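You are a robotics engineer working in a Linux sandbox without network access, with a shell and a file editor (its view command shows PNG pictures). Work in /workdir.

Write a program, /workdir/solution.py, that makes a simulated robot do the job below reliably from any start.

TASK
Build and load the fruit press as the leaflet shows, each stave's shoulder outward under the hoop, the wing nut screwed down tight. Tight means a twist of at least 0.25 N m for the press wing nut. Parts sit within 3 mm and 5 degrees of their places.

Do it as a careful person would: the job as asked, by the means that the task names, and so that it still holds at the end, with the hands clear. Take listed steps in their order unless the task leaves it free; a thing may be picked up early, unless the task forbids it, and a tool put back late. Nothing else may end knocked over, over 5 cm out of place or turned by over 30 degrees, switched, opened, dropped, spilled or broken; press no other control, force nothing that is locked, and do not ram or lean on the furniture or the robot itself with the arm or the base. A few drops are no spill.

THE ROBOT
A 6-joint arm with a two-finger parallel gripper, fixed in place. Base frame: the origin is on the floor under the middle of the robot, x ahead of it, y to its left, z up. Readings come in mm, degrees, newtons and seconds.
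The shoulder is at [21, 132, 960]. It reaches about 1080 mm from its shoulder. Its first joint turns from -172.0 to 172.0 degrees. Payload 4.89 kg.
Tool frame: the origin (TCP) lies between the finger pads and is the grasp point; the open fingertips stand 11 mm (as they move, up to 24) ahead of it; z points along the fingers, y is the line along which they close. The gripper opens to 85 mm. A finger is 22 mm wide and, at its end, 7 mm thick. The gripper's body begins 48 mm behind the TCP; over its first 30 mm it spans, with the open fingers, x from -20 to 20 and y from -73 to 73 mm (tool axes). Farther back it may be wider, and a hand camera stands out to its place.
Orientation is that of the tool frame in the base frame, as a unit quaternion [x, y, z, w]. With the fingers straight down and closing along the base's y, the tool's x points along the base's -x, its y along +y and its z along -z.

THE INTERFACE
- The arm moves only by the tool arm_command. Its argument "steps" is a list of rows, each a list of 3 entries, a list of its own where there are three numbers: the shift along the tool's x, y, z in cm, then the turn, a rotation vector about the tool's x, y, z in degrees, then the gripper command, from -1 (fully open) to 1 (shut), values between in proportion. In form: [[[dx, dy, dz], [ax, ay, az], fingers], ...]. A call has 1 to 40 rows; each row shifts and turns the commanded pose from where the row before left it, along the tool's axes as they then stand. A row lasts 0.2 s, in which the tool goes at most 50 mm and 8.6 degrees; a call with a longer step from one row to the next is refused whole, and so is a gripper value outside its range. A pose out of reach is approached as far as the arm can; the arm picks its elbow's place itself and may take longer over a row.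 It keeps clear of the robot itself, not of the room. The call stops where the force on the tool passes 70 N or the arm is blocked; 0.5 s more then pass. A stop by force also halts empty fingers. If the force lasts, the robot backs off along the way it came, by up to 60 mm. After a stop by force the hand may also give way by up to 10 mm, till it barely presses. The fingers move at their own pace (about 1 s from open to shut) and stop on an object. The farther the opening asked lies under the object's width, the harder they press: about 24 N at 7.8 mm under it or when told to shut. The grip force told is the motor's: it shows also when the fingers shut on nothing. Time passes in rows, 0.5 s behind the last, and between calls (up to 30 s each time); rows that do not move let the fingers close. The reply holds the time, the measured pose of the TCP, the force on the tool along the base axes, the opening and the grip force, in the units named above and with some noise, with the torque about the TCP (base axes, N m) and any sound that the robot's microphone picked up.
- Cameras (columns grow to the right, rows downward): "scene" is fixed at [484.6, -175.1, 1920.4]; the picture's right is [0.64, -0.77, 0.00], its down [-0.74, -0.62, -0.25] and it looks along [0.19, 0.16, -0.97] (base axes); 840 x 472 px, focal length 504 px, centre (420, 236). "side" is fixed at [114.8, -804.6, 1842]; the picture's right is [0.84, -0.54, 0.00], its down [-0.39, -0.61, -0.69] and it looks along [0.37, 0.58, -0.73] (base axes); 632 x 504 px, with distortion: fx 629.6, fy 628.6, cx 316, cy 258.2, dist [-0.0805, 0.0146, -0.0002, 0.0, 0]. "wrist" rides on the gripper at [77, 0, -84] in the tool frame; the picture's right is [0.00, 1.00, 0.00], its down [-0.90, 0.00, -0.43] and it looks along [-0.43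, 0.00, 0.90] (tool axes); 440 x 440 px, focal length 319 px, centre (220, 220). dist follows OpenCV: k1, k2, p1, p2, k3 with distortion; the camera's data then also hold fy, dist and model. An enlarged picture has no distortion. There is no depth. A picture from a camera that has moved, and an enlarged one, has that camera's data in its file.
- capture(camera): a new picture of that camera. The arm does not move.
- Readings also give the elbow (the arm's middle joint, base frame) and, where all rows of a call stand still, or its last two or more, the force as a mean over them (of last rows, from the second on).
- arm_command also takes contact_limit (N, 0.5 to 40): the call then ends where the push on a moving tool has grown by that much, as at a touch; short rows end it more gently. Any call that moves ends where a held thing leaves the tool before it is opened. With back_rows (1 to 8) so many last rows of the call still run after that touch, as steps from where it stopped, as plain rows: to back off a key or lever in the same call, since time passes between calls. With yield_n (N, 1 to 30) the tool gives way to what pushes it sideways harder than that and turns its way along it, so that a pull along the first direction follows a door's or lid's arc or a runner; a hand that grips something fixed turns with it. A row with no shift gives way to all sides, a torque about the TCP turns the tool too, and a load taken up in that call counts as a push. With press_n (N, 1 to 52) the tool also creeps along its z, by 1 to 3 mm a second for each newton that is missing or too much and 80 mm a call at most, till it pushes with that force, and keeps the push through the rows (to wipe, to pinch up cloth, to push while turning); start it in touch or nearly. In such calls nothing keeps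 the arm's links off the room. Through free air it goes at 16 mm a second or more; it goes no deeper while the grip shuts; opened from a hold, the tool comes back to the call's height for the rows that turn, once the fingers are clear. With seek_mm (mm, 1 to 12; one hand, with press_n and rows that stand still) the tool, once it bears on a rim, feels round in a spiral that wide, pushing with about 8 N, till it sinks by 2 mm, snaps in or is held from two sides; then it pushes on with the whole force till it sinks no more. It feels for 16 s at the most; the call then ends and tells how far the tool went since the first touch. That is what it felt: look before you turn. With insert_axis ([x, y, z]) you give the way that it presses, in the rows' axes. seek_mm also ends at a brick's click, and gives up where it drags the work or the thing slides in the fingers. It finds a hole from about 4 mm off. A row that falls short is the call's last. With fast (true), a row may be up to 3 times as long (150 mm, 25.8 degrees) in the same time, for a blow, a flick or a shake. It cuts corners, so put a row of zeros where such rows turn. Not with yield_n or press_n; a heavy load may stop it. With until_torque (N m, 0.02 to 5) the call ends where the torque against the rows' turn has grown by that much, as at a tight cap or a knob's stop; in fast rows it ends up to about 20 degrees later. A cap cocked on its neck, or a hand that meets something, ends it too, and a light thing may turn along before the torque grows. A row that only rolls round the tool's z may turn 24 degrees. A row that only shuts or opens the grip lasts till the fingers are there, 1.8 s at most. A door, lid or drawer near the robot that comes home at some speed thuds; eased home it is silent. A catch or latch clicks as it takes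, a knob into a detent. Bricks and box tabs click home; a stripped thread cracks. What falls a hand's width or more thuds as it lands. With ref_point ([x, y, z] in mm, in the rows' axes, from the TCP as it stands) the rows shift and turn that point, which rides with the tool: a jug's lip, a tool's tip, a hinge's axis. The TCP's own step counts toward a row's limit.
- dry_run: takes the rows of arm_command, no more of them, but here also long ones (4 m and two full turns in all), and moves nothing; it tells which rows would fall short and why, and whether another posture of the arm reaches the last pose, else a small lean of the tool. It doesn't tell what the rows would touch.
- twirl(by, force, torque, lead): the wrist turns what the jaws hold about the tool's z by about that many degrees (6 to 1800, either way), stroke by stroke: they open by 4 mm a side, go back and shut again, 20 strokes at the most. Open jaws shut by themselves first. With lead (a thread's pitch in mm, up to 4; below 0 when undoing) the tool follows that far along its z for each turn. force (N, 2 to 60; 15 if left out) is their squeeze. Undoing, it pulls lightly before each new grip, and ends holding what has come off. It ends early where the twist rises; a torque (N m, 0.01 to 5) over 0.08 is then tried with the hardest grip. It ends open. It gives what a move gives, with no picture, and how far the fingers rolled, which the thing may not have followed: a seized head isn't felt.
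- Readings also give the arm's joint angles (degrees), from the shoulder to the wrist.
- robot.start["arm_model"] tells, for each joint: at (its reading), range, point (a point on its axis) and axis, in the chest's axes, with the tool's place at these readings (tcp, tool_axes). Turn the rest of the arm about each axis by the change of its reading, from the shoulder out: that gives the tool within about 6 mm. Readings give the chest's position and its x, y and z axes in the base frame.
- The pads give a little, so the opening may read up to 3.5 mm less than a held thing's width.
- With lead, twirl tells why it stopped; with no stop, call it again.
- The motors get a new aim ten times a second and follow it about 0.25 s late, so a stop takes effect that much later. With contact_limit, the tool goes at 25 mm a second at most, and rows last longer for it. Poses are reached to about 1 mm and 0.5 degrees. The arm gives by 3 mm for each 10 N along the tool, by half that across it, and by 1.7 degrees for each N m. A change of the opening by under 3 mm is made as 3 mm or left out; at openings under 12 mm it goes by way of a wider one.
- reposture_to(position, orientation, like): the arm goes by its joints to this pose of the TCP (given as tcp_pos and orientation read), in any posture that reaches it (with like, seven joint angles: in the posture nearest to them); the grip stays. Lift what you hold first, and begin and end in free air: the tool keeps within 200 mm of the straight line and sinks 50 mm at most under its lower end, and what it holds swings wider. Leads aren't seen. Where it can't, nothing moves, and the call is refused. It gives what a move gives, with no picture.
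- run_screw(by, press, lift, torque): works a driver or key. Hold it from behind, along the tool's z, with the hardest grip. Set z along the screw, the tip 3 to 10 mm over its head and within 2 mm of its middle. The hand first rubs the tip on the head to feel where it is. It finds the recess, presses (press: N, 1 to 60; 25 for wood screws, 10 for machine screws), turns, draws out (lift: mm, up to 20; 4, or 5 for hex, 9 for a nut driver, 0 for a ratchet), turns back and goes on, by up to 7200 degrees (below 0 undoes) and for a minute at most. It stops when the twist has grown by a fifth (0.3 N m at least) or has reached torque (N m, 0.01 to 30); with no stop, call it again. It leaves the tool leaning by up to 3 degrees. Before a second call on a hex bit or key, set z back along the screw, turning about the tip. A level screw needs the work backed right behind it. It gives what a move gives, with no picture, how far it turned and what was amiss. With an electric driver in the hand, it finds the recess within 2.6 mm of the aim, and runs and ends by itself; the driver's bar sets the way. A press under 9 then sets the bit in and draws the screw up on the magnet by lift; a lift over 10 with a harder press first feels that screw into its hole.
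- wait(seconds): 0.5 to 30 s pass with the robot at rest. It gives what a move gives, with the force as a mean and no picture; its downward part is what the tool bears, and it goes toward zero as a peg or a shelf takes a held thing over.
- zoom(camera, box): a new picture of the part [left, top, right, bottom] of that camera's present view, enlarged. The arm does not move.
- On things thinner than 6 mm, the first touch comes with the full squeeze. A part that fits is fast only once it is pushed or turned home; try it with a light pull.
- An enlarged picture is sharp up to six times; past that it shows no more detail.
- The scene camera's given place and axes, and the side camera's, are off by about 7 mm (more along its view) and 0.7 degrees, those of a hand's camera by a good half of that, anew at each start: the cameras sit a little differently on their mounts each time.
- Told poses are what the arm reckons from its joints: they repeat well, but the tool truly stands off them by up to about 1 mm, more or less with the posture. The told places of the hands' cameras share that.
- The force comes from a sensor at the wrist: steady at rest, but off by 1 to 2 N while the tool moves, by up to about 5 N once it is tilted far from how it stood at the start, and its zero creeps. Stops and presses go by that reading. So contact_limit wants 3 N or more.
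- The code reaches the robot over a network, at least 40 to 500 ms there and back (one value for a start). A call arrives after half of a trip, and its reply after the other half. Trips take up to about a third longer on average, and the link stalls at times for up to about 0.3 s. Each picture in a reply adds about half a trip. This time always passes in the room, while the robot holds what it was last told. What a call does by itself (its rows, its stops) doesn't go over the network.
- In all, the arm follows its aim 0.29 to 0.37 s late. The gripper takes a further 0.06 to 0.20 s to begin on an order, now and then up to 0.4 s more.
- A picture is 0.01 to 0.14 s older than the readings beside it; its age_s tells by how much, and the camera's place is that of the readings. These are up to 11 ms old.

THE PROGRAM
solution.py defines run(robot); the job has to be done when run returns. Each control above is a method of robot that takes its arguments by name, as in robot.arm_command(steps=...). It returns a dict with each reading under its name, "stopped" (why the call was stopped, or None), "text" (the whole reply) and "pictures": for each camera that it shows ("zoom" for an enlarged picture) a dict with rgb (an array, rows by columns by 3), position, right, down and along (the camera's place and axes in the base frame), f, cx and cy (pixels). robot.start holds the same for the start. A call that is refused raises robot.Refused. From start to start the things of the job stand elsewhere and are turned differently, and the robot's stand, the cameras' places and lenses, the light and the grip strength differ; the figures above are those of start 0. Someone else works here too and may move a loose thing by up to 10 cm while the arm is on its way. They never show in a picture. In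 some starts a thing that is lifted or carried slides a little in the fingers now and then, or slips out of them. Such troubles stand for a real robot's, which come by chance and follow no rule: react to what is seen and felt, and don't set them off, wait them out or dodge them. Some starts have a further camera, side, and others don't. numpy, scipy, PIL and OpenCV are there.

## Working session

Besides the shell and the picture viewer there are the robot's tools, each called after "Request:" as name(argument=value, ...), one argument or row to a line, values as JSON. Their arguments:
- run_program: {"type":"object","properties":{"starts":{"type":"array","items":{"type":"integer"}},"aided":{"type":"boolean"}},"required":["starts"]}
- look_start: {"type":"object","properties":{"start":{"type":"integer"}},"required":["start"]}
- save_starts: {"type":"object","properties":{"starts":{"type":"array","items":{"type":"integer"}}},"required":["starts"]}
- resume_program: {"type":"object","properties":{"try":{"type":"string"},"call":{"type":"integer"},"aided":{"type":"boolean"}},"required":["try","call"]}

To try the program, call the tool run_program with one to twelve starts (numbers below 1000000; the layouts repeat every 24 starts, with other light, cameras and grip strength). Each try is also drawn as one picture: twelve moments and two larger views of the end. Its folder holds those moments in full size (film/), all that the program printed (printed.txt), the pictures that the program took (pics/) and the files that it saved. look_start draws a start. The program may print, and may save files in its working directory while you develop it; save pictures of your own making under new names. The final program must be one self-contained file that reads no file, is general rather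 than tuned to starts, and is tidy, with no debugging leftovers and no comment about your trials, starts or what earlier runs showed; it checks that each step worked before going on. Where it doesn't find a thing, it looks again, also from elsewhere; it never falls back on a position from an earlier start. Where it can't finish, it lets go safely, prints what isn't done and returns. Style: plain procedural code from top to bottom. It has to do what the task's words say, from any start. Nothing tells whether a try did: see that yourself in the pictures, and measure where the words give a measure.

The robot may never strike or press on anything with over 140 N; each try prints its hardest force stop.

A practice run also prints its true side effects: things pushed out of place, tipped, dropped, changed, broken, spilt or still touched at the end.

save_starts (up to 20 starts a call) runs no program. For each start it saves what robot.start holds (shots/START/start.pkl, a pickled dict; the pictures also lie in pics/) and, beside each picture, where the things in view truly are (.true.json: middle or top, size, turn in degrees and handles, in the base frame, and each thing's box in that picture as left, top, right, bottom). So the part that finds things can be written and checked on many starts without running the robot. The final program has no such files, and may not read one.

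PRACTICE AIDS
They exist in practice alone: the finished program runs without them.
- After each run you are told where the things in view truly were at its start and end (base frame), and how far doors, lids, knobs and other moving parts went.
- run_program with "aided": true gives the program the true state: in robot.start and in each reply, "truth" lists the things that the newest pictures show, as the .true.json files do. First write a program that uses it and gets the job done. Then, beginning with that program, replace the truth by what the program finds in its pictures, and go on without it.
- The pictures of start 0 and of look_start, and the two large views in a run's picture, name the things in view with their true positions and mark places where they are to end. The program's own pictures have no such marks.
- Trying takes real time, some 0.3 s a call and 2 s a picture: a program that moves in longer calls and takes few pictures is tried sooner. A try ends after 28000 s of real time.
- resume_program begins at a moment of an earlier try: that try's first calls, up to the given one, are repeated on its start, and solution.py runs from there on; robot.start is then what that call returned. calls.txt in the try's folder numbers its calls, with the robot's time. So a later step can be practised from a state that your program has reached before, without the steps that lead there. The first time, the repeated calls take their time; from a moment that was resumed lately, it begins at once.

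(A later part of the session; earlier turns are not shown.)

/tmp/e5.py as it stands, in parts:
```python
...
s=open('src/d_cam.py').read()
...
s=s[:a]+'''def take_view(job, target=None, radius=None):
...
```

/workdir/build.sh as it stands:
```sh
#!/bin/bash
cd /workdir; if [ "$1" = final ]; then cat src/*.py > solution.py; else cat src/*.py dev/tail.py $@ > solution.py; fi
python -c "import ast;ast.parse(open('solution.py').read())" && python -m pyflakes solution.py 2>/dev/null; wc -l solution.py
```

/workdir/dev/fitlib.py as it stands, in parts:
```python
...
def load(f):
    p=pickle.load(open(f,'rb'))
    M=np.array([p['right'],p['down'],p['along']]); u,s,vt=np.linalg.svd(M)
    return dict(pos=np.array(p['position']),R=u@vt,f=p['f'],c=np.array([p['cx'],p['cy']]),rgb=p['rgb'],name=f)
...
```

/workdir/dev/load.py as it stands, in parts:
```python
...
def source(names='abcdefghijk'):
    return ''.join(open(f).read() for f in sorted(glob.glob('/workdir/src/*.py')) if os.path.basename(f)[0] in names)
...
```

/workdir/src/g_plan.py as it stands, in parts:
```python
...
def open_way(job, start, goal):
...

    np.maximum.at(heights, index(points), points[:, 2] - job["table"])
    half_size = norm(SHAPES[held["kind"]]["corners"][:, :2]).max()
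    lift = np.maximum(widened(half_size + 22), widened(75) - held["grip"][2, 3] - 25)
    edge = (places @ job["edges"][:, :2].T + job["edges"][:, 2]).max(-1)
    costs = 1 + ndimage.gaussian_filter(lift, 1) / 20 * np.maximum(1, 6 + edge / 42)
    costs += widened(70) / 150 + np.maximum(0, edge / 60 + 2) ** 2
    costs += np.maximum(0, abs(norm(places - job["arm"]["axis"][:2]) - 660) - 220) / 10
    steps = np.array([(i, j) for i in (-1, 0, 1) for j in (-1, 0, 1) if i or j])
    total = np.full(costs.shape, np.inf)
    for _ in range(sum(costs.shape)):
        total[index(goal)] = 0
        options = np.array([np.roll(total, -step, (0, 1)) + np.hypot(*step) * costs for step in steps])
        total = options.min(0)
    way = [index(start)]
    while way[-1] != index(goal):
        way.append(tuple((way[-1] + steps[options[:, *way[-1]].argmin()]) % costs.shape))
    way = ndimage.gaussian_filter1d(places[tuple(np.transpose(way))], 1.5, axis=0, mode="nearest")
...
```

```bash
cd /workdir; python - <<'E'
p='src/g_plan.py'; s=open(p).read()
old='''    steps = np.array([(i, j) for i in (-1, 0, 1) for j in (-1, 0, 1) if i or j])
'''
new='''    costs[[0, -1]] = costs[:, [0, -1]] = 1e6  # no way leads across the grid's border
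'''+old
assert s.count(old)==1
open(p,'w').write(s.replace(old,new))
E
cd dev; cat > ways.py <<'E'
from load import *
from multiprocessing import Pool
NEW={}; OLD={}
exec(source(),NEW); exec(open('/workdir/dev/final_084.py').read(),OLD)
D=pickle.load(open('carries.pkl','rb'))
def one(i):
    name,job=D[i]; held=job['held']; G=NEW; kind=G['SHAPES'][held['kind']]
    job['aim']=job['tool']=held['tool']; goal=G['waiting_pose'](job,held['goal'])
    a,b=G['apply'](job['aim']@G['inverse'](held['grip']),kind['middle']),G['apply'](goal,kind['middle'])
    W=[H['open_way'](job,a,b) for H in (OLD,NEW)]
    L=[G['norm'](np.diff(w,axis=0)).sum() for w in W]
    E=[-(w@job['edges'][:,:2].T+job['edges'][:,2]).max(1) for w in W]
    return i,name,held['kind'],round(L[0]),round(L[1]),round(G['norm']((a-b)[:2])),round(E[1].min()),round(min(E[1][0],E[1][-1]))
if __name__=='__main__':
    R=Pool(2).map(one,range(len(D)),chunksize=8); pickle.dump(R,open('ways.pkl','wb'))
    print('changed',[r for r in R if r[3]!=r[4]])
    print('long'); [print(r) for r in R if r[4]>2*r[5]+200]
    print('near edge'); [print(r) for r in R if r[6]<min(45,r[7]-10)]
E
OMP_NUM_THREADS=1 OPENBLAS_NUM_THREADS=1 timeout 560 python ways.py; python why2.py 75 | head -40
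```

```text
changed [(75, '053_start83/v0148.pkl', 'pulp bundle', 2201, 838, 635, 60, 60), (151, '053_start87/v0130.pkl', 'board', 2233, 810, 636, 80, 84), (183, '061_start101/v0127.pkl', 'board', 2306, 1067, 553, 54, 80), (374, '061_start99/v0159.pkl', 'board', 2344, 588, 557, 154, 154), (440, '062_start111/v0130.pkl', 'board', 2223, 820, 642, 74, 74), (466, '062_start120/v0281.pkl', 'board', 2281, 738, 600, 92, 92), (534, '062_start123/v0143.pkl', 'board', 2327, 609, 572, 139, 139), (804, '071_start135/v0130.pkl', 'board', 2225, 815, 642, 76, 76)]
long
(344, '061_start96/v0436.pkl', 'block', 507, 507, 144, 20, 58)
(479, '062_start120/v0541.pkl', 'block', 507, 507, 144, 20, 59)
near edge
(52, '053_start82/v0123.pkl', 'pulp bundle', 476, 476, 362, 10, 75)
(344, '061_start96/v0436.pkl', 'block', 507, 507, 144, 20, 58)
(396, '062_start108/v0125.pkl', 'board', 723, 723, 556, 38, 132)
(479, '062_start120/v0541.pkl', 'block', 507, 507, 144, 20, 59)
(507, '062_start122/v0061.pkl', 'pulp bundle', 419, 419, 170, 21, 53)
(744, '071_start132/v0149.pkl', 'board', 728, 728, 555, 37, 132)
(859, '083_start164/v0105.pkl', 'stave', 317, 317, 250, 10, 64)
75 053_start83/v0148.pkl pulp bundle lean 15 axis [ 60.    -0.19 959.9 ] press [760.     0.55 781.78] from [599.88 585.75] to [760.   -28.96]
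   45 0.00 bend max 51 end 0 unreach 0 tuck 0 lean 0
   45 0.30 bend max 33 end 0 unreach 0 tuck 0 lean 0
   45 0.55 bend max 32 end 0 unreach 0 tuck 0 lean 0
   -315 0.00 bend max 180 end 178 unreach 0 tuck 0 lean 0
   -315 0.30 bend max 180 end 178 unreach 0 tuck 0 lean 0
   -315 0.55 bend max 180 end 178 unreach 0 tuck 0 lean 0
      [600. 586. 769.] edge 60 way edge 60 spare 125 swing 154
      [630. 586. 769.] edge 90 way edge 90 spare 102 swing 155
      [659. 587. 769.] edge 94 way edge 93 spare 78 swing 158
      [688. 594. 769.] edge 87 way edge 87 spare 51 swing 161
      [718. 596. 769.] edge 85 way edge 85 spare 26 swing 166
      [748. 595. 769.] edge 85 way edge 86 spare 2 swing 176
      [761. 575. 769.] edge 105 way edge 91 spare 2 swing 174
      [777. 552. 769.] edge 129 way edge 106 spare 2 swing 173
      [791. 527. 769.] edge 154 way edge 135 spare 2 swing 171
      [805. 503. 769.] edge 178 way edge 175 spare 2 swing 169
      [817. 480. 769.] edge 200 way edge 205 spare 2 swing 167
      [828. 457. 769.] edge 223 way edge 225 spare 2 swing 166
      [830. 429. 769.] edge 252 way edge 255 spare 11 swing 158
      [830. 399. 769.] edge 281 way edge 285 spare 23 swing 152
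      [830. 369. 769.] edge 290 way edge 290 spare 33 swing 147
      [830. 340. 769.] edge 290 way edge 290 spare 43 swing 143
      [830. 305. 769.] edge 290 way edge 290 spare 49 swing 140
      [820. 268. 769.] edge 280 way edge 278 spare 62 swing 135
      [794. 239. 769.] edge 254 way edge 250 spare 88 swing 130
      [768. 210. 769.] edge 228 way edge 226 spare 113 swing 125
      [760. 172. 769.] edge 220 way edge 220 spare 123 swing 122
      [760. 133. 769.] edge 220 way edge 220 spare 125 swing 119
      [760.  94. 769.] edge 220 way edge 220 spare 127 swing 117
      [760.  55. 769.] edge 220 way edge 220 spare 129 swing 114
      [760.  16. 769.] edge 220 way edge 220 spare 130 swing 112
      [760.  -2. 769.] edge 220 way edge 220 spare 130 swing 110
      [760. -20. 769.] edge 220 way edge 220 spare 130 swing 109
```

```bash
cd /workdir/dev; export OMP_NUM_THREADS=1 OPENBLAS_NUM_THREADS=1; (timeout 500 python mock.py 24 26 28 30 32 34 > mk1.txt 2>&1 &); timeout 500 python mock.py 25 27 29 31 33 35 > mk2.txt 2>&1; sleep 20; cat mk1.txt mk2.txt | cut -c1-700; cd ..; rm -rf dev/src_bak13; cp -r src dev/src_bak13; ./build.sh final; diff dev/final_084.py solution.py; awk 'length>120' solution.py | head
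```

```text
24 [] 85s rows 2891 {'look': 25.0, 'go': 25.0, 'down': 3.5, 'leave': 0.0} ['unreach carry [759.  43. 916.]'] 
    pu(100/143 r31 g2) pu(113/200 r52 g2) bo(109/200 r46 g2) bo(64/187 r68 g2) st(67/69 r33 g11) st(55/69 r18 g17) st(45/69 r25 g17) st(7/69 r35 g17) st(7/70 r38 g17) st(7/70 r34 g15) st(7/70 r54 g17) st(7/70 r39 g17) st*ASIDE*(11/45 r31 g22) st(22/69 r47 g17) st*ASIDE*(7/12 r23 g25) st(7/69 r63 g17) ho(184/255 r35 g21) bl(113/200 r49 g2) bl(87/166 r40 g2) bl(58/166 r37 g3) bl(7/166 r57 g3) wi(97/200 r39 g12)
26 [] 69s rows 2534 {'look': 25.0, 'go': 25.0, 'down': -2.0, 'leave': 0.0} [] 
    pu(79/178 r52 g2) pu(74/80 r22 g2) bo(66/200 r55 g2) bo(61/187 r56 g2) st(70/71 r34 g16) st(46/70 r39 g17) st(7/70 r40 g17) st(7/70 r47 g17) st(9/69 r46 g17) st(7/69 r35 g17) st(36/69 r46 g17) st(45/69 r39 g17) st(44/69 r38 g5) st(7/70 r35 g17) ho(200/255 r34 g25) bl(127/170 r35 g2) bl(95/200 r50 g2) bl(7/170 r68 g3) bl(7/200 r61 g3) wi(99/200 r39 g12)
25 [] 81s rows 2711 {'look': 25.0, 'go': 17.9, 'down': 10.1, 'leave': 0.0} [('stave', np.float64(-2.9), 14, 1, array([-76., 101.,  63.]), array([-76., 101.,  67.]), 0), ('stave', np.float64(-2.9), 14, 1, array([-76., 101.,  63.]), array([-76., 101.,  67.]), 0)] 
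    pu(95/178 r46 g2) pu(106/125 r30 g2) bo(125/187 r44 g2) bo*ASIDE*(11/13 r17 g12) bo(52/200 r72 g2) st(70/74 r35 g3) st(70/74 r20 g-3) st(43/69 r25 g17) st(38/69 r33 g12) st(36/70 r36 g16) st(32/69 r40 g17) st(41/70 r41 g17) st(7/69 r53 g17) st(7/73 r59 g17) st(24/69 r59 g17) ho(204/255 r37 g25) bl(133/200 r49 g2) bl(86/166 r42 g2) bl(7/166 r57 g3) bl(44/170 r42 g3) wi(113/200 r37 g12)
27 [] 70s rows 2672 {'look': 25.0, 'go': 25.0, 'down': 13.7, 'leave': 0.0} [] 
    pu(80/82 r29 g2) pu(85/178 r61 g2) bo(123/187 r45 g2) bo*ASIDE*(13/46 r25 g16) bo(124/200 r66 g2) st(65/70 r34 g7) st(14/70 r44 g12) st(70/76 r20 g17) st(35/70 r20 g17) st(58/69 r18 g17) st(46/69 r33 g17) st(7/69 r28 g16) st(7/69 r61 g5) st(7/69 r45 g17) st(7/70 r64 g17) ho(114/255 r49 g25) bl(165/170 r35 g2) bl(150/200 r37 g2) bl(37/170 r51 g3) bl(7/166 r58 g3) wi(111/200 r40 g12)
Traceback (most recent call last):
  File "/workdir/dev/mock.py", line 61, in <module>
    build(job); res=steps_to_do(job)
    ~~~~~^^^^^
  File "<string>", line 2140, in build
  File "<string>", line 1528, in inspect_press
  File "<string>", line 1522, in press_views
  File "<string>", line 427, in take_view
KeyError: 'robot'
2164 solution.py
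408a409,415
> def within_limits(arm, path):
>     """The poses of a path, turned back and drawn in as far as the last joint and the reach demand."""
>     rolls = np.unwrap([posture(arm, tool)["roll"] for tool in path], period=360)
>     excess = rolls - rolls.clip(4 - arm["roll"], arm["roll"] - 4)
>     return [drawn_in(arm, nudged(tool, [0, 0, 0, 0, 0, -angle]), 1) for tool, angle in zip(path, excess)]
> 
> 
1288a1296
>     costs[[0, -1]] = costs[:, [0, -1]] = 1e6  # no way leads across the grid's border
1354,1355c1362,1363
< def carry(job, goal):
<     """Carries the held thing to a pose, low and round what stands about.
---
> def carrying_path(job, goal):
>     """The tool's poses on the held thing's way to a goal, with the margin to keep at each; None if there is no way.
1357c1365
<     The hoop, which may swing down, goes higher and by touch; so by touch does what comes out of the press.
---
>     Of the ways to turn the thing, it takes the one that the arm's limits bend the least.
1359,1361c1367,1369
<     held, kind, points = job["held"], SHAPES[job["held"]["kind"]], obstacles(job)
<     start, end = job["aim"] @ inverse(held["grip"]), apply(goal, kind["middle"])
<     way = open_way(job, apply(start, kind["middle"]), end)
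---
>     held, kind = job["held"], SHAPES[job["held"]["kind"]]
>     start = job["aim"] @ inverse(held["grip"])
>     way = open_way(job, apply(start, kind["middle"]), apply(goal, kind["middle"]))
1363c1371
<     turn = wrapped(2 * heading(change[[3, 2]]))
---
>     turn, best, least = wrapped(2 * heading(change[[3, 2]])), None, 50.0
1366,1369c1374,1389
<         tools = [frame @ held["grip"] for frame in frames]
<         if all(reachable(job["arm"], tool, 1) and tool[2, 2] < -0.4 for tool in tools):
<             break
<     else:
---
>         wanted = [frame @ held["grip"] for frame in frames]
>         tools = within_limits(job["arm"], wanted)
>         bends = [norm(a[:3, 3] - b[:3, 3]) + norm(turn_between(a, b)) for a, b in zip(wanted, tools)]
>         if max(bends) < least - 0.1 and bends[-1] < 4 and all(
>                 reachable(job["arm"], tool, 0) and tool[2, 2] < -0.4 for tool in tools):
>             best, least = (tools, margins), max(bends)
>     return best
> 
> 
> def carry(job, goal):
>     """Carries the held thing to a pose, low and round what stands about.
> 
>     The hoop, which may swing down, goes higher and by touch; so by touch does what comes out of the press.
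>     """
>     held, points, start = job["held"], obstacles(job), job["aim"] @ inverse(job["held"]["grip"])
>     if not (found := carrying_path(job, goal)):
1370a1391
>     tools, margins = found
```

```bash
cd /workdir/dev; python - <<'E'
import pickle
from collections import Counter
for s in range(24,36):
    j=pickle.load(open('job%d.pkl'%s,'rb'))
    print(s,dict(Counter(t['kind'] for t in j['things'] if t['pose'][2,2]>.99)))
E
cat mk1.txt | tail -6 | cut -c1-600; pkill -f mock.py
```

```text
24 {'base': 1, 'spindle': 1, 'leaflet': 1, 'rack': 1, 'board': 2, 'pulp bundle': 2, 'stave': 10, 'block': 4, 'wing nut': 1, 'hoop': 1}
25 {'base': 1, 'spindle': 1, 'leaflet': 1, 'rack': 1, 'board': 2, 'pulp bundle': 2, 'stave': 10, 'block': 4, 'wing nut': 1, 'hoop': 1}
26 {'base': 1, 'spindle': 1, 'leaflet': 1, 'rack': 1, 'board': 2, 'pulp bundle': 2, 'stave': 10, 'block': 4, 'wing nut': 1, 'hoop': 1}
27 {'base': 1, 'spindle': 1, 'leaflet': 1, 'rack': 1, 'board': 2, 'pulp bundle': 2, 'stave': 10, 'block': 4, 'wing nut': 1, 'hoop': 1}
28 {'base': 1, 'spindle': 1, 'leaflet': 1, 'rack': 1, 'board': 2, 'pulp bundle': 2, 'stave': 10, 'block': 4, 'wing nut': 1, 'hoop': 1}
29 {'base': 1, 'spindle': 1, 'leaflet': 1, 'rack': 1, 'board': 2, 'pulp bundle': 2, 'stave': 9, 'block': 4, 'wing nut': 1, 'hoop': 1}
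30 {'base': 1, 'spindle': 1, 'leaflet': 1, 'rack': 1, 'board': 2, 'pulp bundle': 2, 'stave': 10, 'block': 4, 'wing nut': 1, 'hoop': 1}
31 {'base': 1, 'spindle': 1, 'leaflet': 1, 'rack': 1, 'board': 2, 'pulp bundle': 2, 'stave': 10, 'block': 4, 'wing nut': 1, 'hoop': 1}
32 {'base': 1, 'spindle': 1, 'leaflet': 1, 'rack': 1, 'board': 2, 'pulp bundle': 1, 'stave': 10, 'block': 4, 'wing nut': 1, 'hoop': 1}
33 {'base': 1, 'spindle': 1, 'leaflet': 1, 'rack': 1, 'board': 2, 'pulp bundle': 2, 'stave': 10, 'block': 4, 'wing nut': 1, 'hoop': 1}
34 {'base': 1, 'spindle': 1, 'leaflet': 1, 'rack': 1, 'board': 2, 'pulp bundle': 2, 'stave': 10, 'block': 4, 'wing nut': 1, 'hoop': 1}
35 {'base': 1, 'spindle': 1, 'leaflet': 1, 'rack': 1, 'board': 2, 'pulp bundle': 2, 'stave': 10, 'block': 4, 'wing nut': 1, 'hoop': 1}
24 [] 85s rows 2891 {'look': 25.0, 'go': 25.0, 'down': 3.5, 'leave': 0.0} ['unreach carry [759.  43. 916.]'] 
    pu(100/143 r31 g2) pu(113/200 r52 g2) bo(109/200 r46 g2) bo(64/187 r68 g2) st(67/69 r33 g11) st(55/69 r18 g17) st(45/69 r25 g17) st(7/69 r35 g17) st(7/70 r38 g17) st(7/70 r34 g15) st(7/70 r54 g17) st(7/70 r39 g17) st*ASIDE*(11/45 r31 g22) st(22/69 r47 g17) st*ASIDE*(7/12 r23 g25) st(7/69 r63 g17) ho(184/255 r35 g21) bl(113/200 r49 g2) bl(87/166 r40 g2) bl(58/166 r37 g3) bl(7/166 r57 g3) wi(97/200 r39 g12)
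26 [] 69s rows 2534 {'look': 25.0, 'go': 25.0, 'down': -2.0, 'leave': 0.0} [] 
    pu(79/178 r52 g2) pu(74/80 r22 g2) bo(66/200 r55 g2) bo(61/187 r56 g2) st(70/71 r34 g16) st(46/70 r39 g17) st(7/70 r40 g17) st(7/70 r47 g17) st(9/69 r46 g17) st(7/69 r35 g17) st(36/69 r46 g17) st(45/69 r39 g17) st(44/69 r38 g5) st(7/70 r35 g17) ho(200/255 r34 g25) bl(127/170 r35 g2) bl(95/200 r50 g2) bl(7/170 r68 g3) bl(7/200 r61 g3) wi(99/200 r39 g12)
28 [] 63s rows 2611 {'look': 25.0, 'go': 22.4, 'down': 5.1, 'leave': 0.0} [('stave', np.float64(-0.3), 13, 1, array([-12., 109.,  64.]), array([-12., 109.,  68.]), 0), ('stave', np.float64(-0.3), 13, 1, array([-12., 109.,  64.]), array([-12., 109.,  68.]), 0), ('stave', np.float64(-0.3), 13, 2, array([-12., 109.,  68.]), array([-12., 109.,  85.]), 0), ('stave', np.float64(-0.3), 13, 2, array([-12., 109.,  68.]), array([-12., 109.,  85.]), 0)] 
    pu(123/178 r34 g2) pu(125/200 r59 g2) bo(125/200 r44 g2) bo(84/187 r53 g2) st(69/75 r19 g-0) st(63/75 r35 g15) st(8/70 r37 g17) st(64/69 r17 g17) st(8/70 r34 g16) st(47/69 r26 g10) st(7/69 r45 g17) st(7/70 r59 g17) st(7/69 r44 g17) st(7/70 r47 g17) ho(136/255 r42 g25) bl(121/170 r33 g2) bl(132/200 r40 g3) bl(23/170 r46 g3) bl(170/200 r36 g3) wi(129/200 r34 g12)
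```

```bash
cd /workdir; ./build.sh final; cp solution.py dev/final_087.py
```

```text
2164 solution.py
```

Request:
run_program(
  starts=[234,227,231,216,225,219],
)

```text
start 234: the program ran to its end; ended at 1514 s after 596 calls; force stops 0; side effects: none; picture: runs/087_start234/film.png
truly, at the start (base frame, mm): oak stave middle [1001.0, 179.0, 792.0], turned 28.0 degrees; oak stave middle [939.0, 79.0, 792.0], turned -97.0 degrees; oak stave middle [831.0, -114.0, 792.0], turned -127.0 degrees; oak stave middle [874.0, 118.0, 792.0], turned 125.0 degrees; oak stave middle [624.0, 57.0, 792.0], turned 40.0 degrees; oak stave middle [738.0, 144.0, 792.0], turned 142.0 degrees; oak stave middle [951.0, 442.0, 792.0], turned 35.0 degrees; oak stave middle [720.0, 544.0, 792.0], turned -80.0 degrees; oak stave middle [964.0, 325.0, 792.0], turned 123.0 degrees; oak stave middle [928.0, 18.0, 792.0], turned 19.0 degrees; pulp bundle middle [628.0, 365.0, 771.0], turned 177.0 degrees; half-moon board middle [743.0, 301.0, 747.0], turned -97.0 degrees; pulp bundle middle [686.0, 112.0, 771.0], turned 2.0 degrees; half-moon board middle [737.0, 434.0, 747.0], turned -111.0 degrees; press block middle [816.0, -190.0, 751.0], turned -33.0 degrees; press block middle [808.0, -340.0, 751.0], turned 72.0 degrees
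truly, at the end (base frame, mm): oak stave middle [848.0, 52.0, 834.0], turned 53.0 degrees; oak stave middle [871.0, -20.0, 834.0], turned -18.0 degrees; oak stave middle [810.0, -64.0, 834.0], turned -90.0 degrees; oak stave middle [772.0, -51.0, 834.0], turned -126.0 degrees; oak stave middle [749.0, 20.0, 835.0], turned 162.0 degrees; oak stave middle [750.0, -20.0, 834.0], turned -162.0 degrees; oak stave middle [871.0, 19.0, 834.0], turned 18.0 degrees; oak stave middle [810.0, 64.0, 835.0], turned 90.0 degrees; oak stave middle [773.0, 52.0, 835.0], turned 126.0 degrees; oak stave middle [848.0, -51.0, 835.0], turned -54.0 degrees; pulp bundle middle [811.0, 30.0, 813.0], turned 90.0 degrees; half-moon board middle [810.0, -31.0, 851.0], turned -90.0 degrees; pulp bundle middle [811.0, -29.0, 813.0], turned -91.0 degrees; half-moon board middle [810.0, 31.0, 851.0], turned 89.0 degrees; press block middle [831.0, 1.0, 869.0], turned -90.0 degrees; press block middle [810.0, -21.0, 891.0], turned -180.0 degrees
The press is built and loaded, and its nut is tight.

start 227: the program ran to its end; ended at 1815 s after 628 calls; force stops 0; side effects: none; picture: runs/087_start227/film.png
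truly, at the start (base frame, mm): oak stave middle [822.0, 157.0, 792.0], turned 35.0 degrees; oak stave middle [580.0, 243.0, 792.0], turned -22.0 degrees; oak stave middle [883.0, 60.0, 792.0], turned 121.0 degrees; oak stave middle [960.0, 394.0, 792.0], turned -173.0 degrees; oak stave middle [625.0, -120.0, 792.0], turned 88.0 degrees; oak stave middle [660.0, 478.0, 792.0], turned 115.0 degrees; oak stave middle [947.0, 89.0, 792.0], turned -52.0 degrees; oak stave middle [729.0, 488.0, 792.0], turned -30.0 degrees; oak stave middle [731.0, 373.0, 792.0], turned -23.0 degrees; oak stave middle [751.0, 136.0, 792.0], turned -122.0 degrees; pulp bundle middle [617.0, 81.0, 771.0], turned -123.0 degrees; half-moon board middle [690.0, 305.0, 747.0], turned -81.0 degrees; pulp bundle middle [678.0, 207.0, 771.0], turned -117.0 degrees; half-moon board middle [645.0, 377.0, 747.0], turned -92.0 degrees; press block middle [944.0, -32.0, 751.0], turned -148.0 degrees; press block middle [637.0, -376.0, 751.0], turned 108.0 degrees
truly, at the end (base frame, mm): oak stave middle [821.0, 20.0, 834.0], turned 18.0 degrees; oak stave middle [760.0, -64.0, 834.0], turned -90.0 degrees; oak stave middle [797.0, 52.0, 835.0], turned 54.0 degrees; oak stave middle [699.0, 19.0, 835.0], turned 163.0 degrees; oak stave middle [821.0, -20.0, 834.0], turned -18.0 degrees; oak stave middle [722.0, 52.0, 835.0], turned 126.0 degrees; oak stave middle [797.0, -51.0, 834.0], turned -54.0 degrees; oak stave middle [699.0, -20.0, 834.0], turned -162.0 degrees; oak stave middle [760.0, 64.0, 835.0], turned 90.0 degrees; oak stave middle [722.0, -52.0, 834.0], turned -126.0 degrees; pulp bundle middle [760.0, -30.0, 813.0], turned -91.0 degrees; half-moon board middle [761.0, -31.0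, 851.0], turned -89.0 degrees; pulp bundle middle [759.0, 30.0, 813.0], turned 90.0 degrees; half-moon board middle [759.0, 31.0, 851.0], turned 91.0 degrees; press block middle [781.0, 0.0, 869.0], turned -90.0 degrees; press block middle [738.0, -1.0, 869.0], turned 90.0 degrees
The press is built and loaded, and its nut is tight.

start 231: the program ran to its end; ended at 1897 s after 625 calls; force stops 0; side effects: none; picture: runs/087_start231/film.png
truly, at the start (base frame, mm): oak stave middle [856.0, 77.0, 792.0], turned 98.0 degrees; oak stave middle [658.0, 91.0, 792.0], turned -111.0 degrees; oak stave middle [806.0, 247.0, 792.0], turned -35.0 degrees; oak stave middle [1006.0, -16.0, 792.0], turned -26.0 degrees; oak stave middle [640.0, 279.0, 792.0], turned -158.0 degrees; oak stave middle [812.0, 397.0, 792.0], turned 28.0 degrees; oak stave middle [660.0, 418.0, 792.0], turned 147.0 degrees; oak stave middle [797.0, 196.0, 792.0], turned 84.0 degrees; oak stave middle [726.0, 429.0, 792.0], turned -151.0 degrees; oak stave middle [945.0, -87.0, 792.0], turned -121.0 degrees; pulp bundle middle [754.0, 123.0, 771.0], turned -96.0 degrees; half-moon board middle [723.0, 271.0, 747.0], turned -90.0 degrees; pulp bundle middle [715.0, 193.0, 771.0], turned -95.0 degrees; half-moon board middle [728.0, 340.0, 747.0], turned -83.0 degrees; press block middle [738.0, -421.0, 751.0], turned 123.0 degrees; press block middle [794.0, -226.0, 751.0], turned -173.0 degrees
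truly, at the end (base frame, mm): oak stave middle [810.0, 13.0, 835.0], turned 90.0 degrees; oak stave middle [773.0, 1.0, 835.0], turned 126.0 degrees; oak stave middle [847.0, -102.0, 835.0], turned -54.0 degrees; oak stave middle [871.0, -30.0, 834.0], turned 18.0 degrees; oak stave middle [750.0, -30.0, 835.0], turned 162.0 degrees; oak stave middle [810.0, -114.0, 834.0], turned -90.0 degrees; oak stave middle [773.0, -102.0, 834.0], turned -126.0 degrees; oak stave middle [871.0, -69.0, 834.0], turned -18.0 degrees; oak stave middle [750.0, -70.0, 834.0], turned -162.0 degrees; oak stave middle [848.0, 1.0, 835.0], turned 54.0 degrees; pulp bundle middle [809.0, -21.0, 813.0], turned 92.0 degrees; half-moon board middle [811.0, -82.0, 851.0], turned -91.0 degrees; pulp bundle middle [810.0, -80.0, 813.0], turned -90.0 degrees; half-moon board middle [810.0, -19.0, 851.0], turned 90.0 degrees; press block middle [810.0, -72.0, 891.0], turned 180.0 degrees; press block middle [832.0, -50.0, 869.0], turned -90.0 degrees
The press is built and loaded, and its nut is tight.

start 216: the program ran to its end; ended at 2037 s after 684 calls; force stops 0; side effects: none; picture: runs/087_start216/film.png
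truly, at the start (base frame, mm): oak stave middle [899.0, -43.0, 792.0], turned -165.0 degrees; oak stave middle [1042.0, 223.0, 792.0], turned 26.0 degrees; oak stave middle [627.0, 238.0, 792.0], turned -121.0 degrees; oak stave middle [741.0, 394.0, 792.0], turned -116.0 degrees; oak stave middle [951.0, 198.0, 792.0], turned -75.0 degrees; oak stave middle [685.0, 235.0, 792.0], turned 98.0 degrees; oak stave middle [599.0, 295.0, 792.0], turned -109.0 degrees; oak stave middle [890.0, 425.0, 792.0], turned -161.0 degrees; oak stave middle [589.0, 352.0, 792.0], turned 65.0 degrees; oak stave middle [948.0, -17.0, 792.0], turned 33.0 degrees; pulp bundle middle [624.0, 27.0, 771.0], turned 57.0 degrees; half-moon board middle [698.0, 309.0, 747.0], turned -98.0 degrees; pulp bundle middle [655.0, 130.0, 771.0], turned 116.0 degrees; half-moon board middle [669.0, 455.0, 747.0], turned -172.0 degrees; press block middle [616.0, -421.0, 751.0], turned 158.0 degrees; press block middle [599.0, -81.0, 751.0], turned 13.0 degrees
truly, at the end (base frame, mm): oak stave middle [821.0, -70.0, 834.0], turned -18.0 degrees; oak stave middle [760.0, -114.0, 835.0], turned -90.0 degrees; oak stave middle [760.0, 14.0, 834.0], turned 90.0 degrees; oak stave middle [699.0, -69.0, 834.0], turned -162.0 degrees; oak stave middle [798.0, -102.0, 834.0], turned -54.0 degrees; oak stave middle [798.0, 1.0, 834.0], turned 54.0 degrees; oak stave middle [722.0, 1.0, 834.0], turned 126.0 degrees; oak stave middle [722.0, -102.0, 834.0], turned -126.0 degrees; oak stave middle [699.0, -31.0, 834.0], turned 162.0 degrees; oak stave middle [821.0, -31.0, 835.0], turned 18.0 degrees; pulp bundle middle [760.0, -20.0, 813.0], turned 91.0 degrees; half-moon board middle [760.0, -81.0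, 851.0], turned -90.0 degrees; pulp bundle middle [760.0, -79.0, 813.0], turned -92.0 degrees; half-moon board middle [761.0, -19.0, 851.0], turned 90.0 degrees; press block middle [760.0, -30.0, 891.0], turned 180.0 degrees; press block middle [739.0, -51.0, 869.0], turned 90.0 degrees
The press is built and loaded, and its nut is tight.

start 225: the program ran to its end; ended at 1391 s after 514 calls; force stops 0; side effects: none; picture: runs/087_start225/film.png
truly, at the start (base frame, mm): oak stave middle [889.0, 62.0, 792.0], turned -167.0 degrees; oak stave middle [921.0, 443.0, 792.0], turned 165.0 degrees; oak stave middle [642.0, 364.0, 792.0], turned -138.0 degrees; oak stave middle [801.0, 57.0, 792.0], turned -98.0 degrees; oak stave middle [833.0, 432.0, 792.0], turned -79.0 degrees; oak stave middle [918.0, 155.0, 792.0], turned -52.0 degrees; oak stave middle [743.0, 87.0, 792.0], turned -52.0 degrees; oak stave middle [921.0, 300.0, 792.0], turned -136.0 degrees; oak stave middle [609.0, -69.0, 792.0], turned -94.0 degrees; oak stave middle [907.0, 19.0, 792.0], turned 71.0 degrees; pulp bundle middle [629.0, 89.0, 771.0], turned -7.0 degrees; half-moon board middle [647.0, 287.0, 747.0], turned -73.0 degrees; pulp bundle middle [621.0, 190.0, 771.0], turned -85.0 degrees; half-moon board middle [715.0, 445.0, 747.0], turned 99.0 degrees; press block middle [847.0, -200.0, 751.0], turned 120.0 degrees; press block middle [586.0, -203.0, 751.0], turned -113.0 degrees
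truly, at the end (base frame, mm): oak stave middle [760.0, 14.0, 835.0], turned 90.0 degrees; oak stave middle [723.0, -102.0, 834.0], turned -126.0 degrees; oak stave middle [699.0, -30.0, 834.0], turned 162.0 degrees; oak stave middle [797.0, 2.0, 835.0], turned 54.0 degrees; oak stave middle [699.0, -70.0, 834.0], turned -162.0 degrees; oak stave middle [760.0, -114.0, 835.0], turned -90.0 degrees; oak stave middle [821.0, -30.0, 834.0], turned 18.0 degrees; oak stave middle [722.0, 2.0, 834.0], turned 126.0 degrees; oak stave middle [820.0, -70.0, 834.0], turned -18.0 degrees; oak stave middle [797.0, -101.0, 834.0], turned -54.0 degrees; pulp bundle middle [760.0, -20.0, 813.0], turned 90.0 degrees; half-moon board middle [759.0, -19.0, 851.0], turned 90.0 degrees; pulp bundle middle [760.0, -80.0, 813.0], turned -91.0 degrees; half-moon board middle [760.0, -81.0, 851.0], turned -89.0 degrees; press block middle [782.0, -50.0, 869.0], turned 90.0 degrees; press block middle [739.0, -49.0, 869.0], turned -90.0 degrees
The press is built and loaded, and its nut is tight.

start 219: the program ran to its end; ended at 1378 s after 533 calls; force stops 0; side effects: none; picture: runs/087_start219/film.png
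truly, at the start (base frame, mm): oak stave middle [804.0, 394.0, 792.0], turned -142.0 degrees; oak stave middle [757.0, -61.0, 792.0], turned 126.0 degrees; oak stave middle [483.0, 59.0, 792.0], turned 162.0 degrees; oak stave middle [816.0, 307.0, 792.0], turned 6.0 degrees; oak stave middle [650.0, 360.0, 792.0], turned 171.0 degrees; oak stave middle [488.0, 414.0, 792.0], turned 70.0 degrees; oak stave middle [614.0, 431.0, 792.0], turned -122.0 degrees; oak stave middle [530.0, 25.0, 792.0], turned 116.0 degrees; oak stave middle [710.0, 127.0, 792.0], turned 45.0 degrees; oak stave middle [773.0, 121.0, 792.0], turned 10.0 degrees; pulp bundle middle [569.0, -141.0, 771.0], turned -173.0 degrees; half-moon board middle [587.0, 313.0, 747.0], turned 15.0 degrees; pulp bundle middle [661.0, 564.0, 771.0], turned 119.0 degrees; half-moon board middle [896.0, 440.0, 747.0], turned 76.0 degrees; press block middle [744.0, -118.0, 751.0], turned -18.0 degrees; press block middle [602.0, -474.0, 751.0], turned -23.0 degrees
truly, at the end (base frame, mm): oak stave middle [599.0, -20.0, 835.0], turned -162.0 degrees; oak stave middle [721.0, -20.0, 835.0], turned -18.0 degrees; oak stave middle [600.0, 20.0, 835.0], turned 162.0 degrees; oak stave middle [622.0, 51.0, 834.0], turned 126.0 degrees; oak stave middle [660.0, 64.0, 834.0], turned 90.0 degrees; oak stave middle [660.0, -64.0, 834.0], turned -90.0 degrees; oak stave middle [623.0, -52.0, 835.0], turned -126.0 degrees; oak stave middle [698.0, -52.0, 835.0], turned -54.0 degrees; oak stave middle [721.0, 20.0, 834.0], turned 18.0 degrees; oak stave middle [698.0, 52.0, 834.0], turned 54.0 degrees; pulp bundle middle [660.0, -30.0, 813.0], turned -90.0 degrees; half-moon board middle [661.0, 31.0, 851.0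], turned 91.0 degrees; pulp bundle middle [660.0, 29.0, 813.0], turned 90.0 degrees; half-moon board middle [660.0, -31.0, 851.0], turned -90.0 degrees; press block middle [681.0, -1.0, 869.0], turned -91.0 degrees; press block middle [660.0, 21.0, 891.0], turned 0.0 degrees
The press is built and loaded, and its nut is tight.
```

Request:
run_program(
  starts=[221,223,226,220,222,228],
)

```text
start 221: the program ran to its end; ended at 1451 s after 565 calls; force stops 0; side effects: none; picture: runs/088_start221/film.png
truly, at the start (base frame, mm): oak stave middle [799.0, -69.0, 792.0], turned -88.0 degrees; oak stave middle [607.0, -4.0, 798.0], turned -149.0 degrees; oak stave middle [779.0, -16.0, 792.0], turned 80.0 degrees; oak stave middle [626.0, 252.0, 792.0], turned 0.0 degrees; oak stave middle [473.0, 127.0, 792.0], turned 109.0 degrees; oak stave middle [587.0, 108.0, 792.0], turned -142.0 degrees; oak stave middle [748.0, 392.0, 792.0], turned -55.0 degrees; oak stave middle [617.0, 193.0, 792.0], turned -116.0 degrees; oak stave middle [657.0, 411.0, 792.0], turned 64.0 degrees; oak stave middle [638.0, 66.0, 792.0], turned 138.0 degrees; pulp bundle middle [512.0, -12.0, 771.0], turned 156.0 degrees; half-moon board middle [860.0, 322.0, 747.0], turned 139.0 degrees; pulp bundle middle [509.0, 251.0, 771.0], turned 111.0 degrees; half-moon board middle [522.0, 404.0, 747.0], turned -16.0 degrees; press block middle [684.0, -281.0, 751.0], turned 7.0 degrees; press block middle [778.0, -187.0, 751.0], turned -171.0 degrees
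truly, at the end (base frame, mm): oak stave middle [599.0, -120.0, 834.0], turned -162.0 degrees; oak stave middle [599.0, -80.0, 834.0], turned 162.0 degrees; oak stave middle [623.0, -48.0, 834.0], turned 126.0 degrees; oak stave middle [721.0, -81.0, 834.0], turned 18.0 degrees; oak stave middle [698.0, -49.0, 834.0], turned 54.0 degrees; oak stave middle [623.0, -152.0, 834.0], turned -126.0 degrees; oak stave middle [721.0, -120.0, 834.0], turned -18.0 degrees; oak stave middle [660.0, -164.0, 834.0], turned -90.0 degrees; oak stave middle [698.0, -152.0, 834.0], turned -54.0 degrees; oak stave middle [660.0, -36.0, 835.0], turned 90.0 degrees; pulp bundle middle [661.0, -71.0, 813.0], turned 90.0 degrees; half-moon board middle [661.0, -69.0, 851.0], turned 90.0 degrees; pulp bundle middle [661.0, -130.0, 813.0], turned -90.0 degrees; half-moon board middle [658.0, -131.0, 851.0], turned -92.0 degrees; press block middle [640.0, -101.0, 869.0], turned 90.0 degrees; press block middle [682.0, -101.0, 869.0], turned -90.0 degrees
The press is built and loaded, and its nut is tight.

start 223: the program ran to its end; ended at 1464 s after 532 calls; force stops 0; side effects: none; picture: runs/088_start223/film.png
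truly, at the start (base frame, mm): oak stave middle [915.0, 236.0, 792.0], turned 91.0 degrees; oak stave middle [810.0, 60.0, 792.0], turned -82.0 degrees; oak stave middle [535.0, 244.0, 792.0], turned -13.0 degrees; oak stave middle [857.0, 37.0, 792.0], turned -170.0 degrees; oak stave middle [812.0, -97.0, 792.0], turned -64.0 degrees; oak stave middle [638.0, 119.0, 792.0], turned 31.0 degrees; oak stave middle [978.0, 269.0, 792.0], turned -32.0 degrees; oak stave middle [877.0, 122.0, 792.0], turned 51.0 degrees; oak stave middle [930.0, 385.0, 792.0], turned -152.0 degrees; oak stave middle [849.0, -20.0, 792.0], turned 32.0 degrees; pulp bundle middle [561.0, -57.0, 771.0], turned 162.0 degrees; half-moon board middle [606.0, 354.0, 747.0], turned 92.0 degrees; pulp bundle middle [619.0, 277.0, 771.0], turned 74.0 degrees; half-moon board middle [729.0, 475.0, 747.0], turned 17.0 degrees; press block middle [880.0, -423.0, 751.0], turned -40.0 degrees; press block middle [660.0, -523.0, 751.0], turned 98.0 degrees
truly, at the end (base frame, mm): oak stave middle [672.0, -102.0, 835.0], turned -126.0 degrees; oak stave middle [771.0, -30.0, 834.0], turned 18.0 degrees; oak stave middle [672.0, 2.0, 834.0], turned 126.0 degrees; oak stave middle [747.0, 2.0, 835.0], turned 54.0 degrees; oak stave middle [748.0, -102.0, 834.0], turned -54.0 degrees; oak stave middle [710.0, -114.0, 835.0], turned -90.0 degrees; oak stave middle [649.0, -30.0, 834.0], turned 162.0 degrees; oak stave middle [710.0, 14.0, 834.0], turned 90.0 degrees; oak stave middle [649.0, -70.0, 834.0], turned -162.0 degrees; oak stave middle [770.0, -70.0, 834.0], turned -18.0 degrees; pulp bundle middle [709.0, -80.0, 813.0], turned -91.0 degrees; half-moon board middle [710.0, -20.0, 851.0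], turned 90.0 degrees; pulp bundle middle [710.0, -20.0, 813.0], turned 90.0 degrees; half-moon board middle [709.0, -82.0, 851.0], turned -90.0 degrees; press block middle [731.0, -52.0, 869.0], turned -90.0 degrees; press block middle [709.0, -72.0, 891.0], turned 180.0 degrees
The press is built and loaded, and its nut is tight.

start 226: the program ran to its end; ended at 1577 s after 623 calls; force stops 0; side effects: none; picture: runs/088_start226/film.png
truly, at the start (base frame, mm): oak stave middle [846.0, 494.0, 792.0], turned 25.0 degrees; oak stave middle [893.0, 431.0, 792.0], turned -163.0 degrees; oak stave middle [801.0, 211.0, 792.0], turned -21.0 degrees; oak stave middle [792.0, 495.0, 792.0], turned 99.0 degrees; oak stave middle [769.0, 148.0, 792.0], turned -13.0 degrees; oak stave middle [770.0, 450.0, 792.0], turned -153.0 degrees; oak stave middle [789.0, 390.0, 792.0], turned 57.0 degrees; oak stave middle [789.0, 279.0, 792.0], turned 107.0 degrees; oak stave middle [1004.0, 394.0, 792.0], turned 157.0 degrees; oak stave middle [962.0, 296.0, 792.0], turned -178.0 degrees; pulp bundle middle [669.0, 28.0, 771.0], turned -2.0 degrees; half-moon board middle [701.0, 339.0, 747.0], turned 81.0 degrees; pulp bundle middle [713.0, 226.0, 771.0], turned 12.0 degrees; half-moon board middle [666.0, 464.0, 747.0], turned 120.0 degrees; press block middle [752.0, -179.0, 751.0], turned 99.0 degrees; press block middle [941.0, -93.0, 751.0], turned 177.0 degrees
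truly, at the end (base frame, mm): oak stave middle [810.0, -64.0, 835.0], turned -90.0 degrees; oak stave middle [772.0, -51.0, 834.0], turned -126.0 degrees; oak stave middle [848.0, 52.0, 834.0], turned 54.0 degrees; oak stave middle [848.0, -51.0, 834.0], turned -54.0 degrees; oak stave middle [810.0, 64.0, 834.0], turned 90.0 degrees; oak stave middle [773.0, 52.0, 834.0], turned 126.0 degrees; oak stave middle [871.0, -20.0, 834.0], turned -18.0 degrees; oak stave middle [871.0, 20.0, 834.0], turned 18.0 degrees; oak stave middle [749.0, -19.0, 834.0], turned -162.0 degrees; oak stave middle [749.0, 20.0, 834.0], turned 163.0 degrees; pulp bundle middle [809.0, -30.0, 813.0], turned -92.0 degrees; half-moon board middle [811.0, 31.0, 851.0], turned 90.0 degrees; pulp bundle middle [811.0, 30.0, 813.0], turned 89.0 degrees; half-moon board middle [810.0, -31.0, 851.0], turned -90.0 degrees; press block middle [789.0, 0.0, 869.0], turned 90.0 degrees; press block middle [810.0, 22.0, 891.0], turned 180.0 degrees
The press is built and loaded, and its nut is tight.

start 220: the program ran to its end; ended at 1564 s after 521 calls; force stops 0; side effects: none; picture: runs/088_start220/film.png
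truly, at the start (base frame, mm): oak stave middle [799.0, 11.0, 792.0], turned 29.0 degrees; oak stave middle [961.0, 121.0, 792.0], turned 108.0 degrees; oak stave middle [659.0, -11.0, 792.0], turned -17.0 degrees; oak stave middle [648.0, -109.0, 792.0], turned 31.0 degrees; oak stave middle [1020.0, 294.0, 792.0], turned -47.0 degrees; oak stave middle [690.0, 363.0, 792.0], turned 150.0 degrees; oak stave middle [621.0, 347.0, 792.0], turned -144.0 degrees; oak stave middle [703.0, -8.0, 792.0], turned 37.0 degrees; oak stave middle [785.0, 188.0, 792.0], turned 8.0 degrees; oak stave middle [759.0, 61.0, 792.0], turned 109.0 degrees; pulp bundle middle [917.0, 10.0, 771.0], turned 71.0 degrees; half-moon board middle [695.0, 204.0, 747.0], turned -77.0 degrees; pulp bundle middle [673.0, 127.0, 771.0], turned 94.0 degrees; half-moon board middle [738.0, 300.0, 747.0], turned -89.0 degrees; press block middle [632.0, -468.0, 751.0], turned -77.0 degrees; press block middle [994.0, -304.0, 751.0], turned 26.0 degrees
truly, at the end (base frame, mm): oak stave middle [810.0, -36.0, 834.0], turned 90.0 degrees; oak stave middle [871.0, -120.0, 834.0], turned -18.0 degrees; oak stave middle [749.0, -80.0, 834.0], turned 162.0 degrees; oak stave middle [871.0, -80.0, 834.0], turned 18.0 degrees; oak stave middle [810.0, -164.0, 834.0], turned -90.0 degrees; oak stave middle [749.0, -120.0, 835.0], turned -162.0 degrees; oak stave middle [772.0, -152.0, 835.0], turned -126.0 degrees; oak stave middle [848.0, -48.0, 835.0], turned 54.0 degrees; oak stave middle [848.0, -152.0, 834.0], turned -54.0 degrees; oak stave middle [772.0, -48.0, 834.0], turned 126.0 degrees; pulp bundle middle [811.0, -70.0, 813.0], turned 89.0 degrees; half-moon board middle [810.0, -131.0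, 851.0], turned -90.0 degrees; pulp bundle middle [811.0, -129.0, 813.0], turned -90.0 degrees; half-moon board middle [811.0, -70.0, 851.0], turned 90.0 degrees; press block middle [810.0, -120.0, 891.0], turned 0.0 degrees; press block middle [831.0, -100.0, 869.0], turned 90.0 degrees
The press is built and loaded, and its nut is tight.

start 222: the program ran to its end; ended at 1505 s after 546 calls; force stops 0; side effects: none; picture: runs/088_start222/film.png
truly, at the start (base frame, mm): oak stave middle [775.0, 474.0, 792.0], turned 14.0 degrees; oak stave middle [651.0, -35.0, 792.0], turned 30.0 degrees; oak stave middle [670.0, 17.0, 792.0], turned -72.0 degrees; oak stave middle [824.0, 409.0, 792.0], turned -136.0 degrees; oak stave middle [920.0, 16.0, 792.0], turned -100.0 degrees; oak stave middle [994.0, 195.0, 792.0], turned 61.0 degrees; oak stave middle [979.0, 303.0, 792.0], turned -175.0 degrees; oak stave middle [963.0, 22.0, 792.0], turned -5.0 degrees; oak stave middle [855.0, 457.0, 792.0], turned -100.0 degrees; oak stave middle [642.0, 64.0, 792.0], turned -71.0 degrees; pulp bundle middle [743.0, 117.0, 771.0], turned -82.0 degrees; half-moon board middle [730.0, 285.0, 747.0], turned -90.0 degrees; pulp bundle middle [724.0, 209.0, 771.0], turned -91.0 degrees; half-moon board middle [721.0, 353.0, 747.0], turned -84.0 degrees; press block middle [676.0, -360.0, 751.0], turned 132.0 degrees; press block middle [644.0, -112.0, 751.0], turned 86.0 degrees
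truly, at the end (base frame, mm): oak stave middle [772.0, -102.0, 834.0], turned -126.0 degrees; oak stave middle [848.0, 2.0, 834.0], turned 54.0 degrees; oak stave middle [871.0, -69.0, 834.0], turned -18.0 degrees; oak stave middle [749.0, -69.0, 834.0], turned -162.0 degrees; oak stave middle [870.0, -30.0, 834.0], turned 18.0 degrees; oak stave middle [810.0, 14.0, 834.0], turned 90.0 degrees; oak stave middle [749.0, -30.0, 834.0], turned 162.0 degrees; oak stave middle [847.0, -102.0, 834.0], turned -54.0 degrees; oak stave middle [772.0, 2.0, 835.0], turned 126.0 degrees; oak stave middle [810.0, -114.0, 835.0], turned -90.0 degrees; pulp bundle middle [811.0, -79.0, 813.0], turned -91.0 degrees; half-moon board middle [810.0, -82.0, 851.0], turned -90.0 degrees; pulp bundle middle [810.0, -20.0, 813.0], turned 90.0 degrees; half-moon board middle [809.0, -19.0, 851.0], turned 90.0 degrees; press block middle [810.0, -70.0, 891.0], turned 180.0 degrees; press block middle [789.0, -50.0, 869.0], turned 90.0 degrees
The press is built and loaded, and its nut is tight.

start 228: the program ran to its end; ended at 1502 s after 503 calls; force stops 0; side effects: none; picture: runs/088_start228/film.png
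truly, at the start (base frame, mm): oak stave middle [928.0, 227.0, 792.0], turned -127.0 degrees; oak stave middle [637.0, 289.0, 792.0], turned -16.0 degrees; oak stave middle [787.0, 370.0, 792.0], turned -173.0 degrees; oak stave middle [868.0, 30.0, 792.0], turned -77.0 degrees; oak stave middle [558.0, -254.0, 792.0], turned 155.0 degrees; oak stave middle [875.0, 306.0, 792.0], turned -113.0 degrees; oak stave middle [846.0, -80.0, 792.0], turned -17.0 degrees; oak stave middle [780.0, -54.0, 792.0], turned 104.0 degrees; oak stave middle [850.0, 217.0, 792.0], turned 34.0 degrees; oak stave middle [820.0, 282.0, 792.0], turned 32.0 degrees; pulp bundle middle [582.0, -74.0, 771.0], turned -152.0 degrees; half-moon board middle [650.0, 193.0, 747.0], turned 69.0 degrees; pulp bundle middle [641.0, 53.0, 771.0], turned 60.0 degrees; half-moon board middle [625.0, 368.0, 747.0], turned 66.0 degrees; press block middle [707.0, -571.0, 751.0], turned 171.0 degrees; press block middle [596.0, -660.0, 751.0], turned -148.0 degrees
truly, at the end (base frame, mm): oak stave middle [649.0, -130.0, 834.0], turned 162.0 degrees; oak stave middle [747.0, -202.0, 834.0], turned -54.0 degrees; oak stave middle [673.0, -202.0, 834.0], turned -126.0 degrees; oak stave middle [771.0, -130.0, 834.0], turned 18.0 degrees; oak stave middle [672.0, -98.0, 835.0], turned 126.0 degrees; oak stave middle [649.0, -170.0, 834.0], turned -162.0 degrees; oak stave middle [748.0, -98.0, 834.0], turned 54.0 degrees; oak stave middle [710.0, -86.0, 834.0], turned 90.0 degrees; oak stave middle [770.0, -170.0, 834.0], turned -18.0 degrees; oak stave middle [710.0, -214.0, 835.0], turned -90.0 degrees; pulp bundle middle [709.0, -120.0, 813.0], turned 91.0 degrees; half-moon board middle [710.0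, -119.0, 851.0], turned 90.0 degrees; pulp bundle middle [709.0, -179.0, 813.0], turned -90.0 degrees; half-moon board middle [709.0, -181.0, 851.0], turned -91.0 degrees; press block middle [711.0, -171.0, 891.0], turned 180.0 degrees; press block middle [710.0, -128.0, 891.0], turned 180.0 degrees
The press is built and loaded, and its nut is tight.
```

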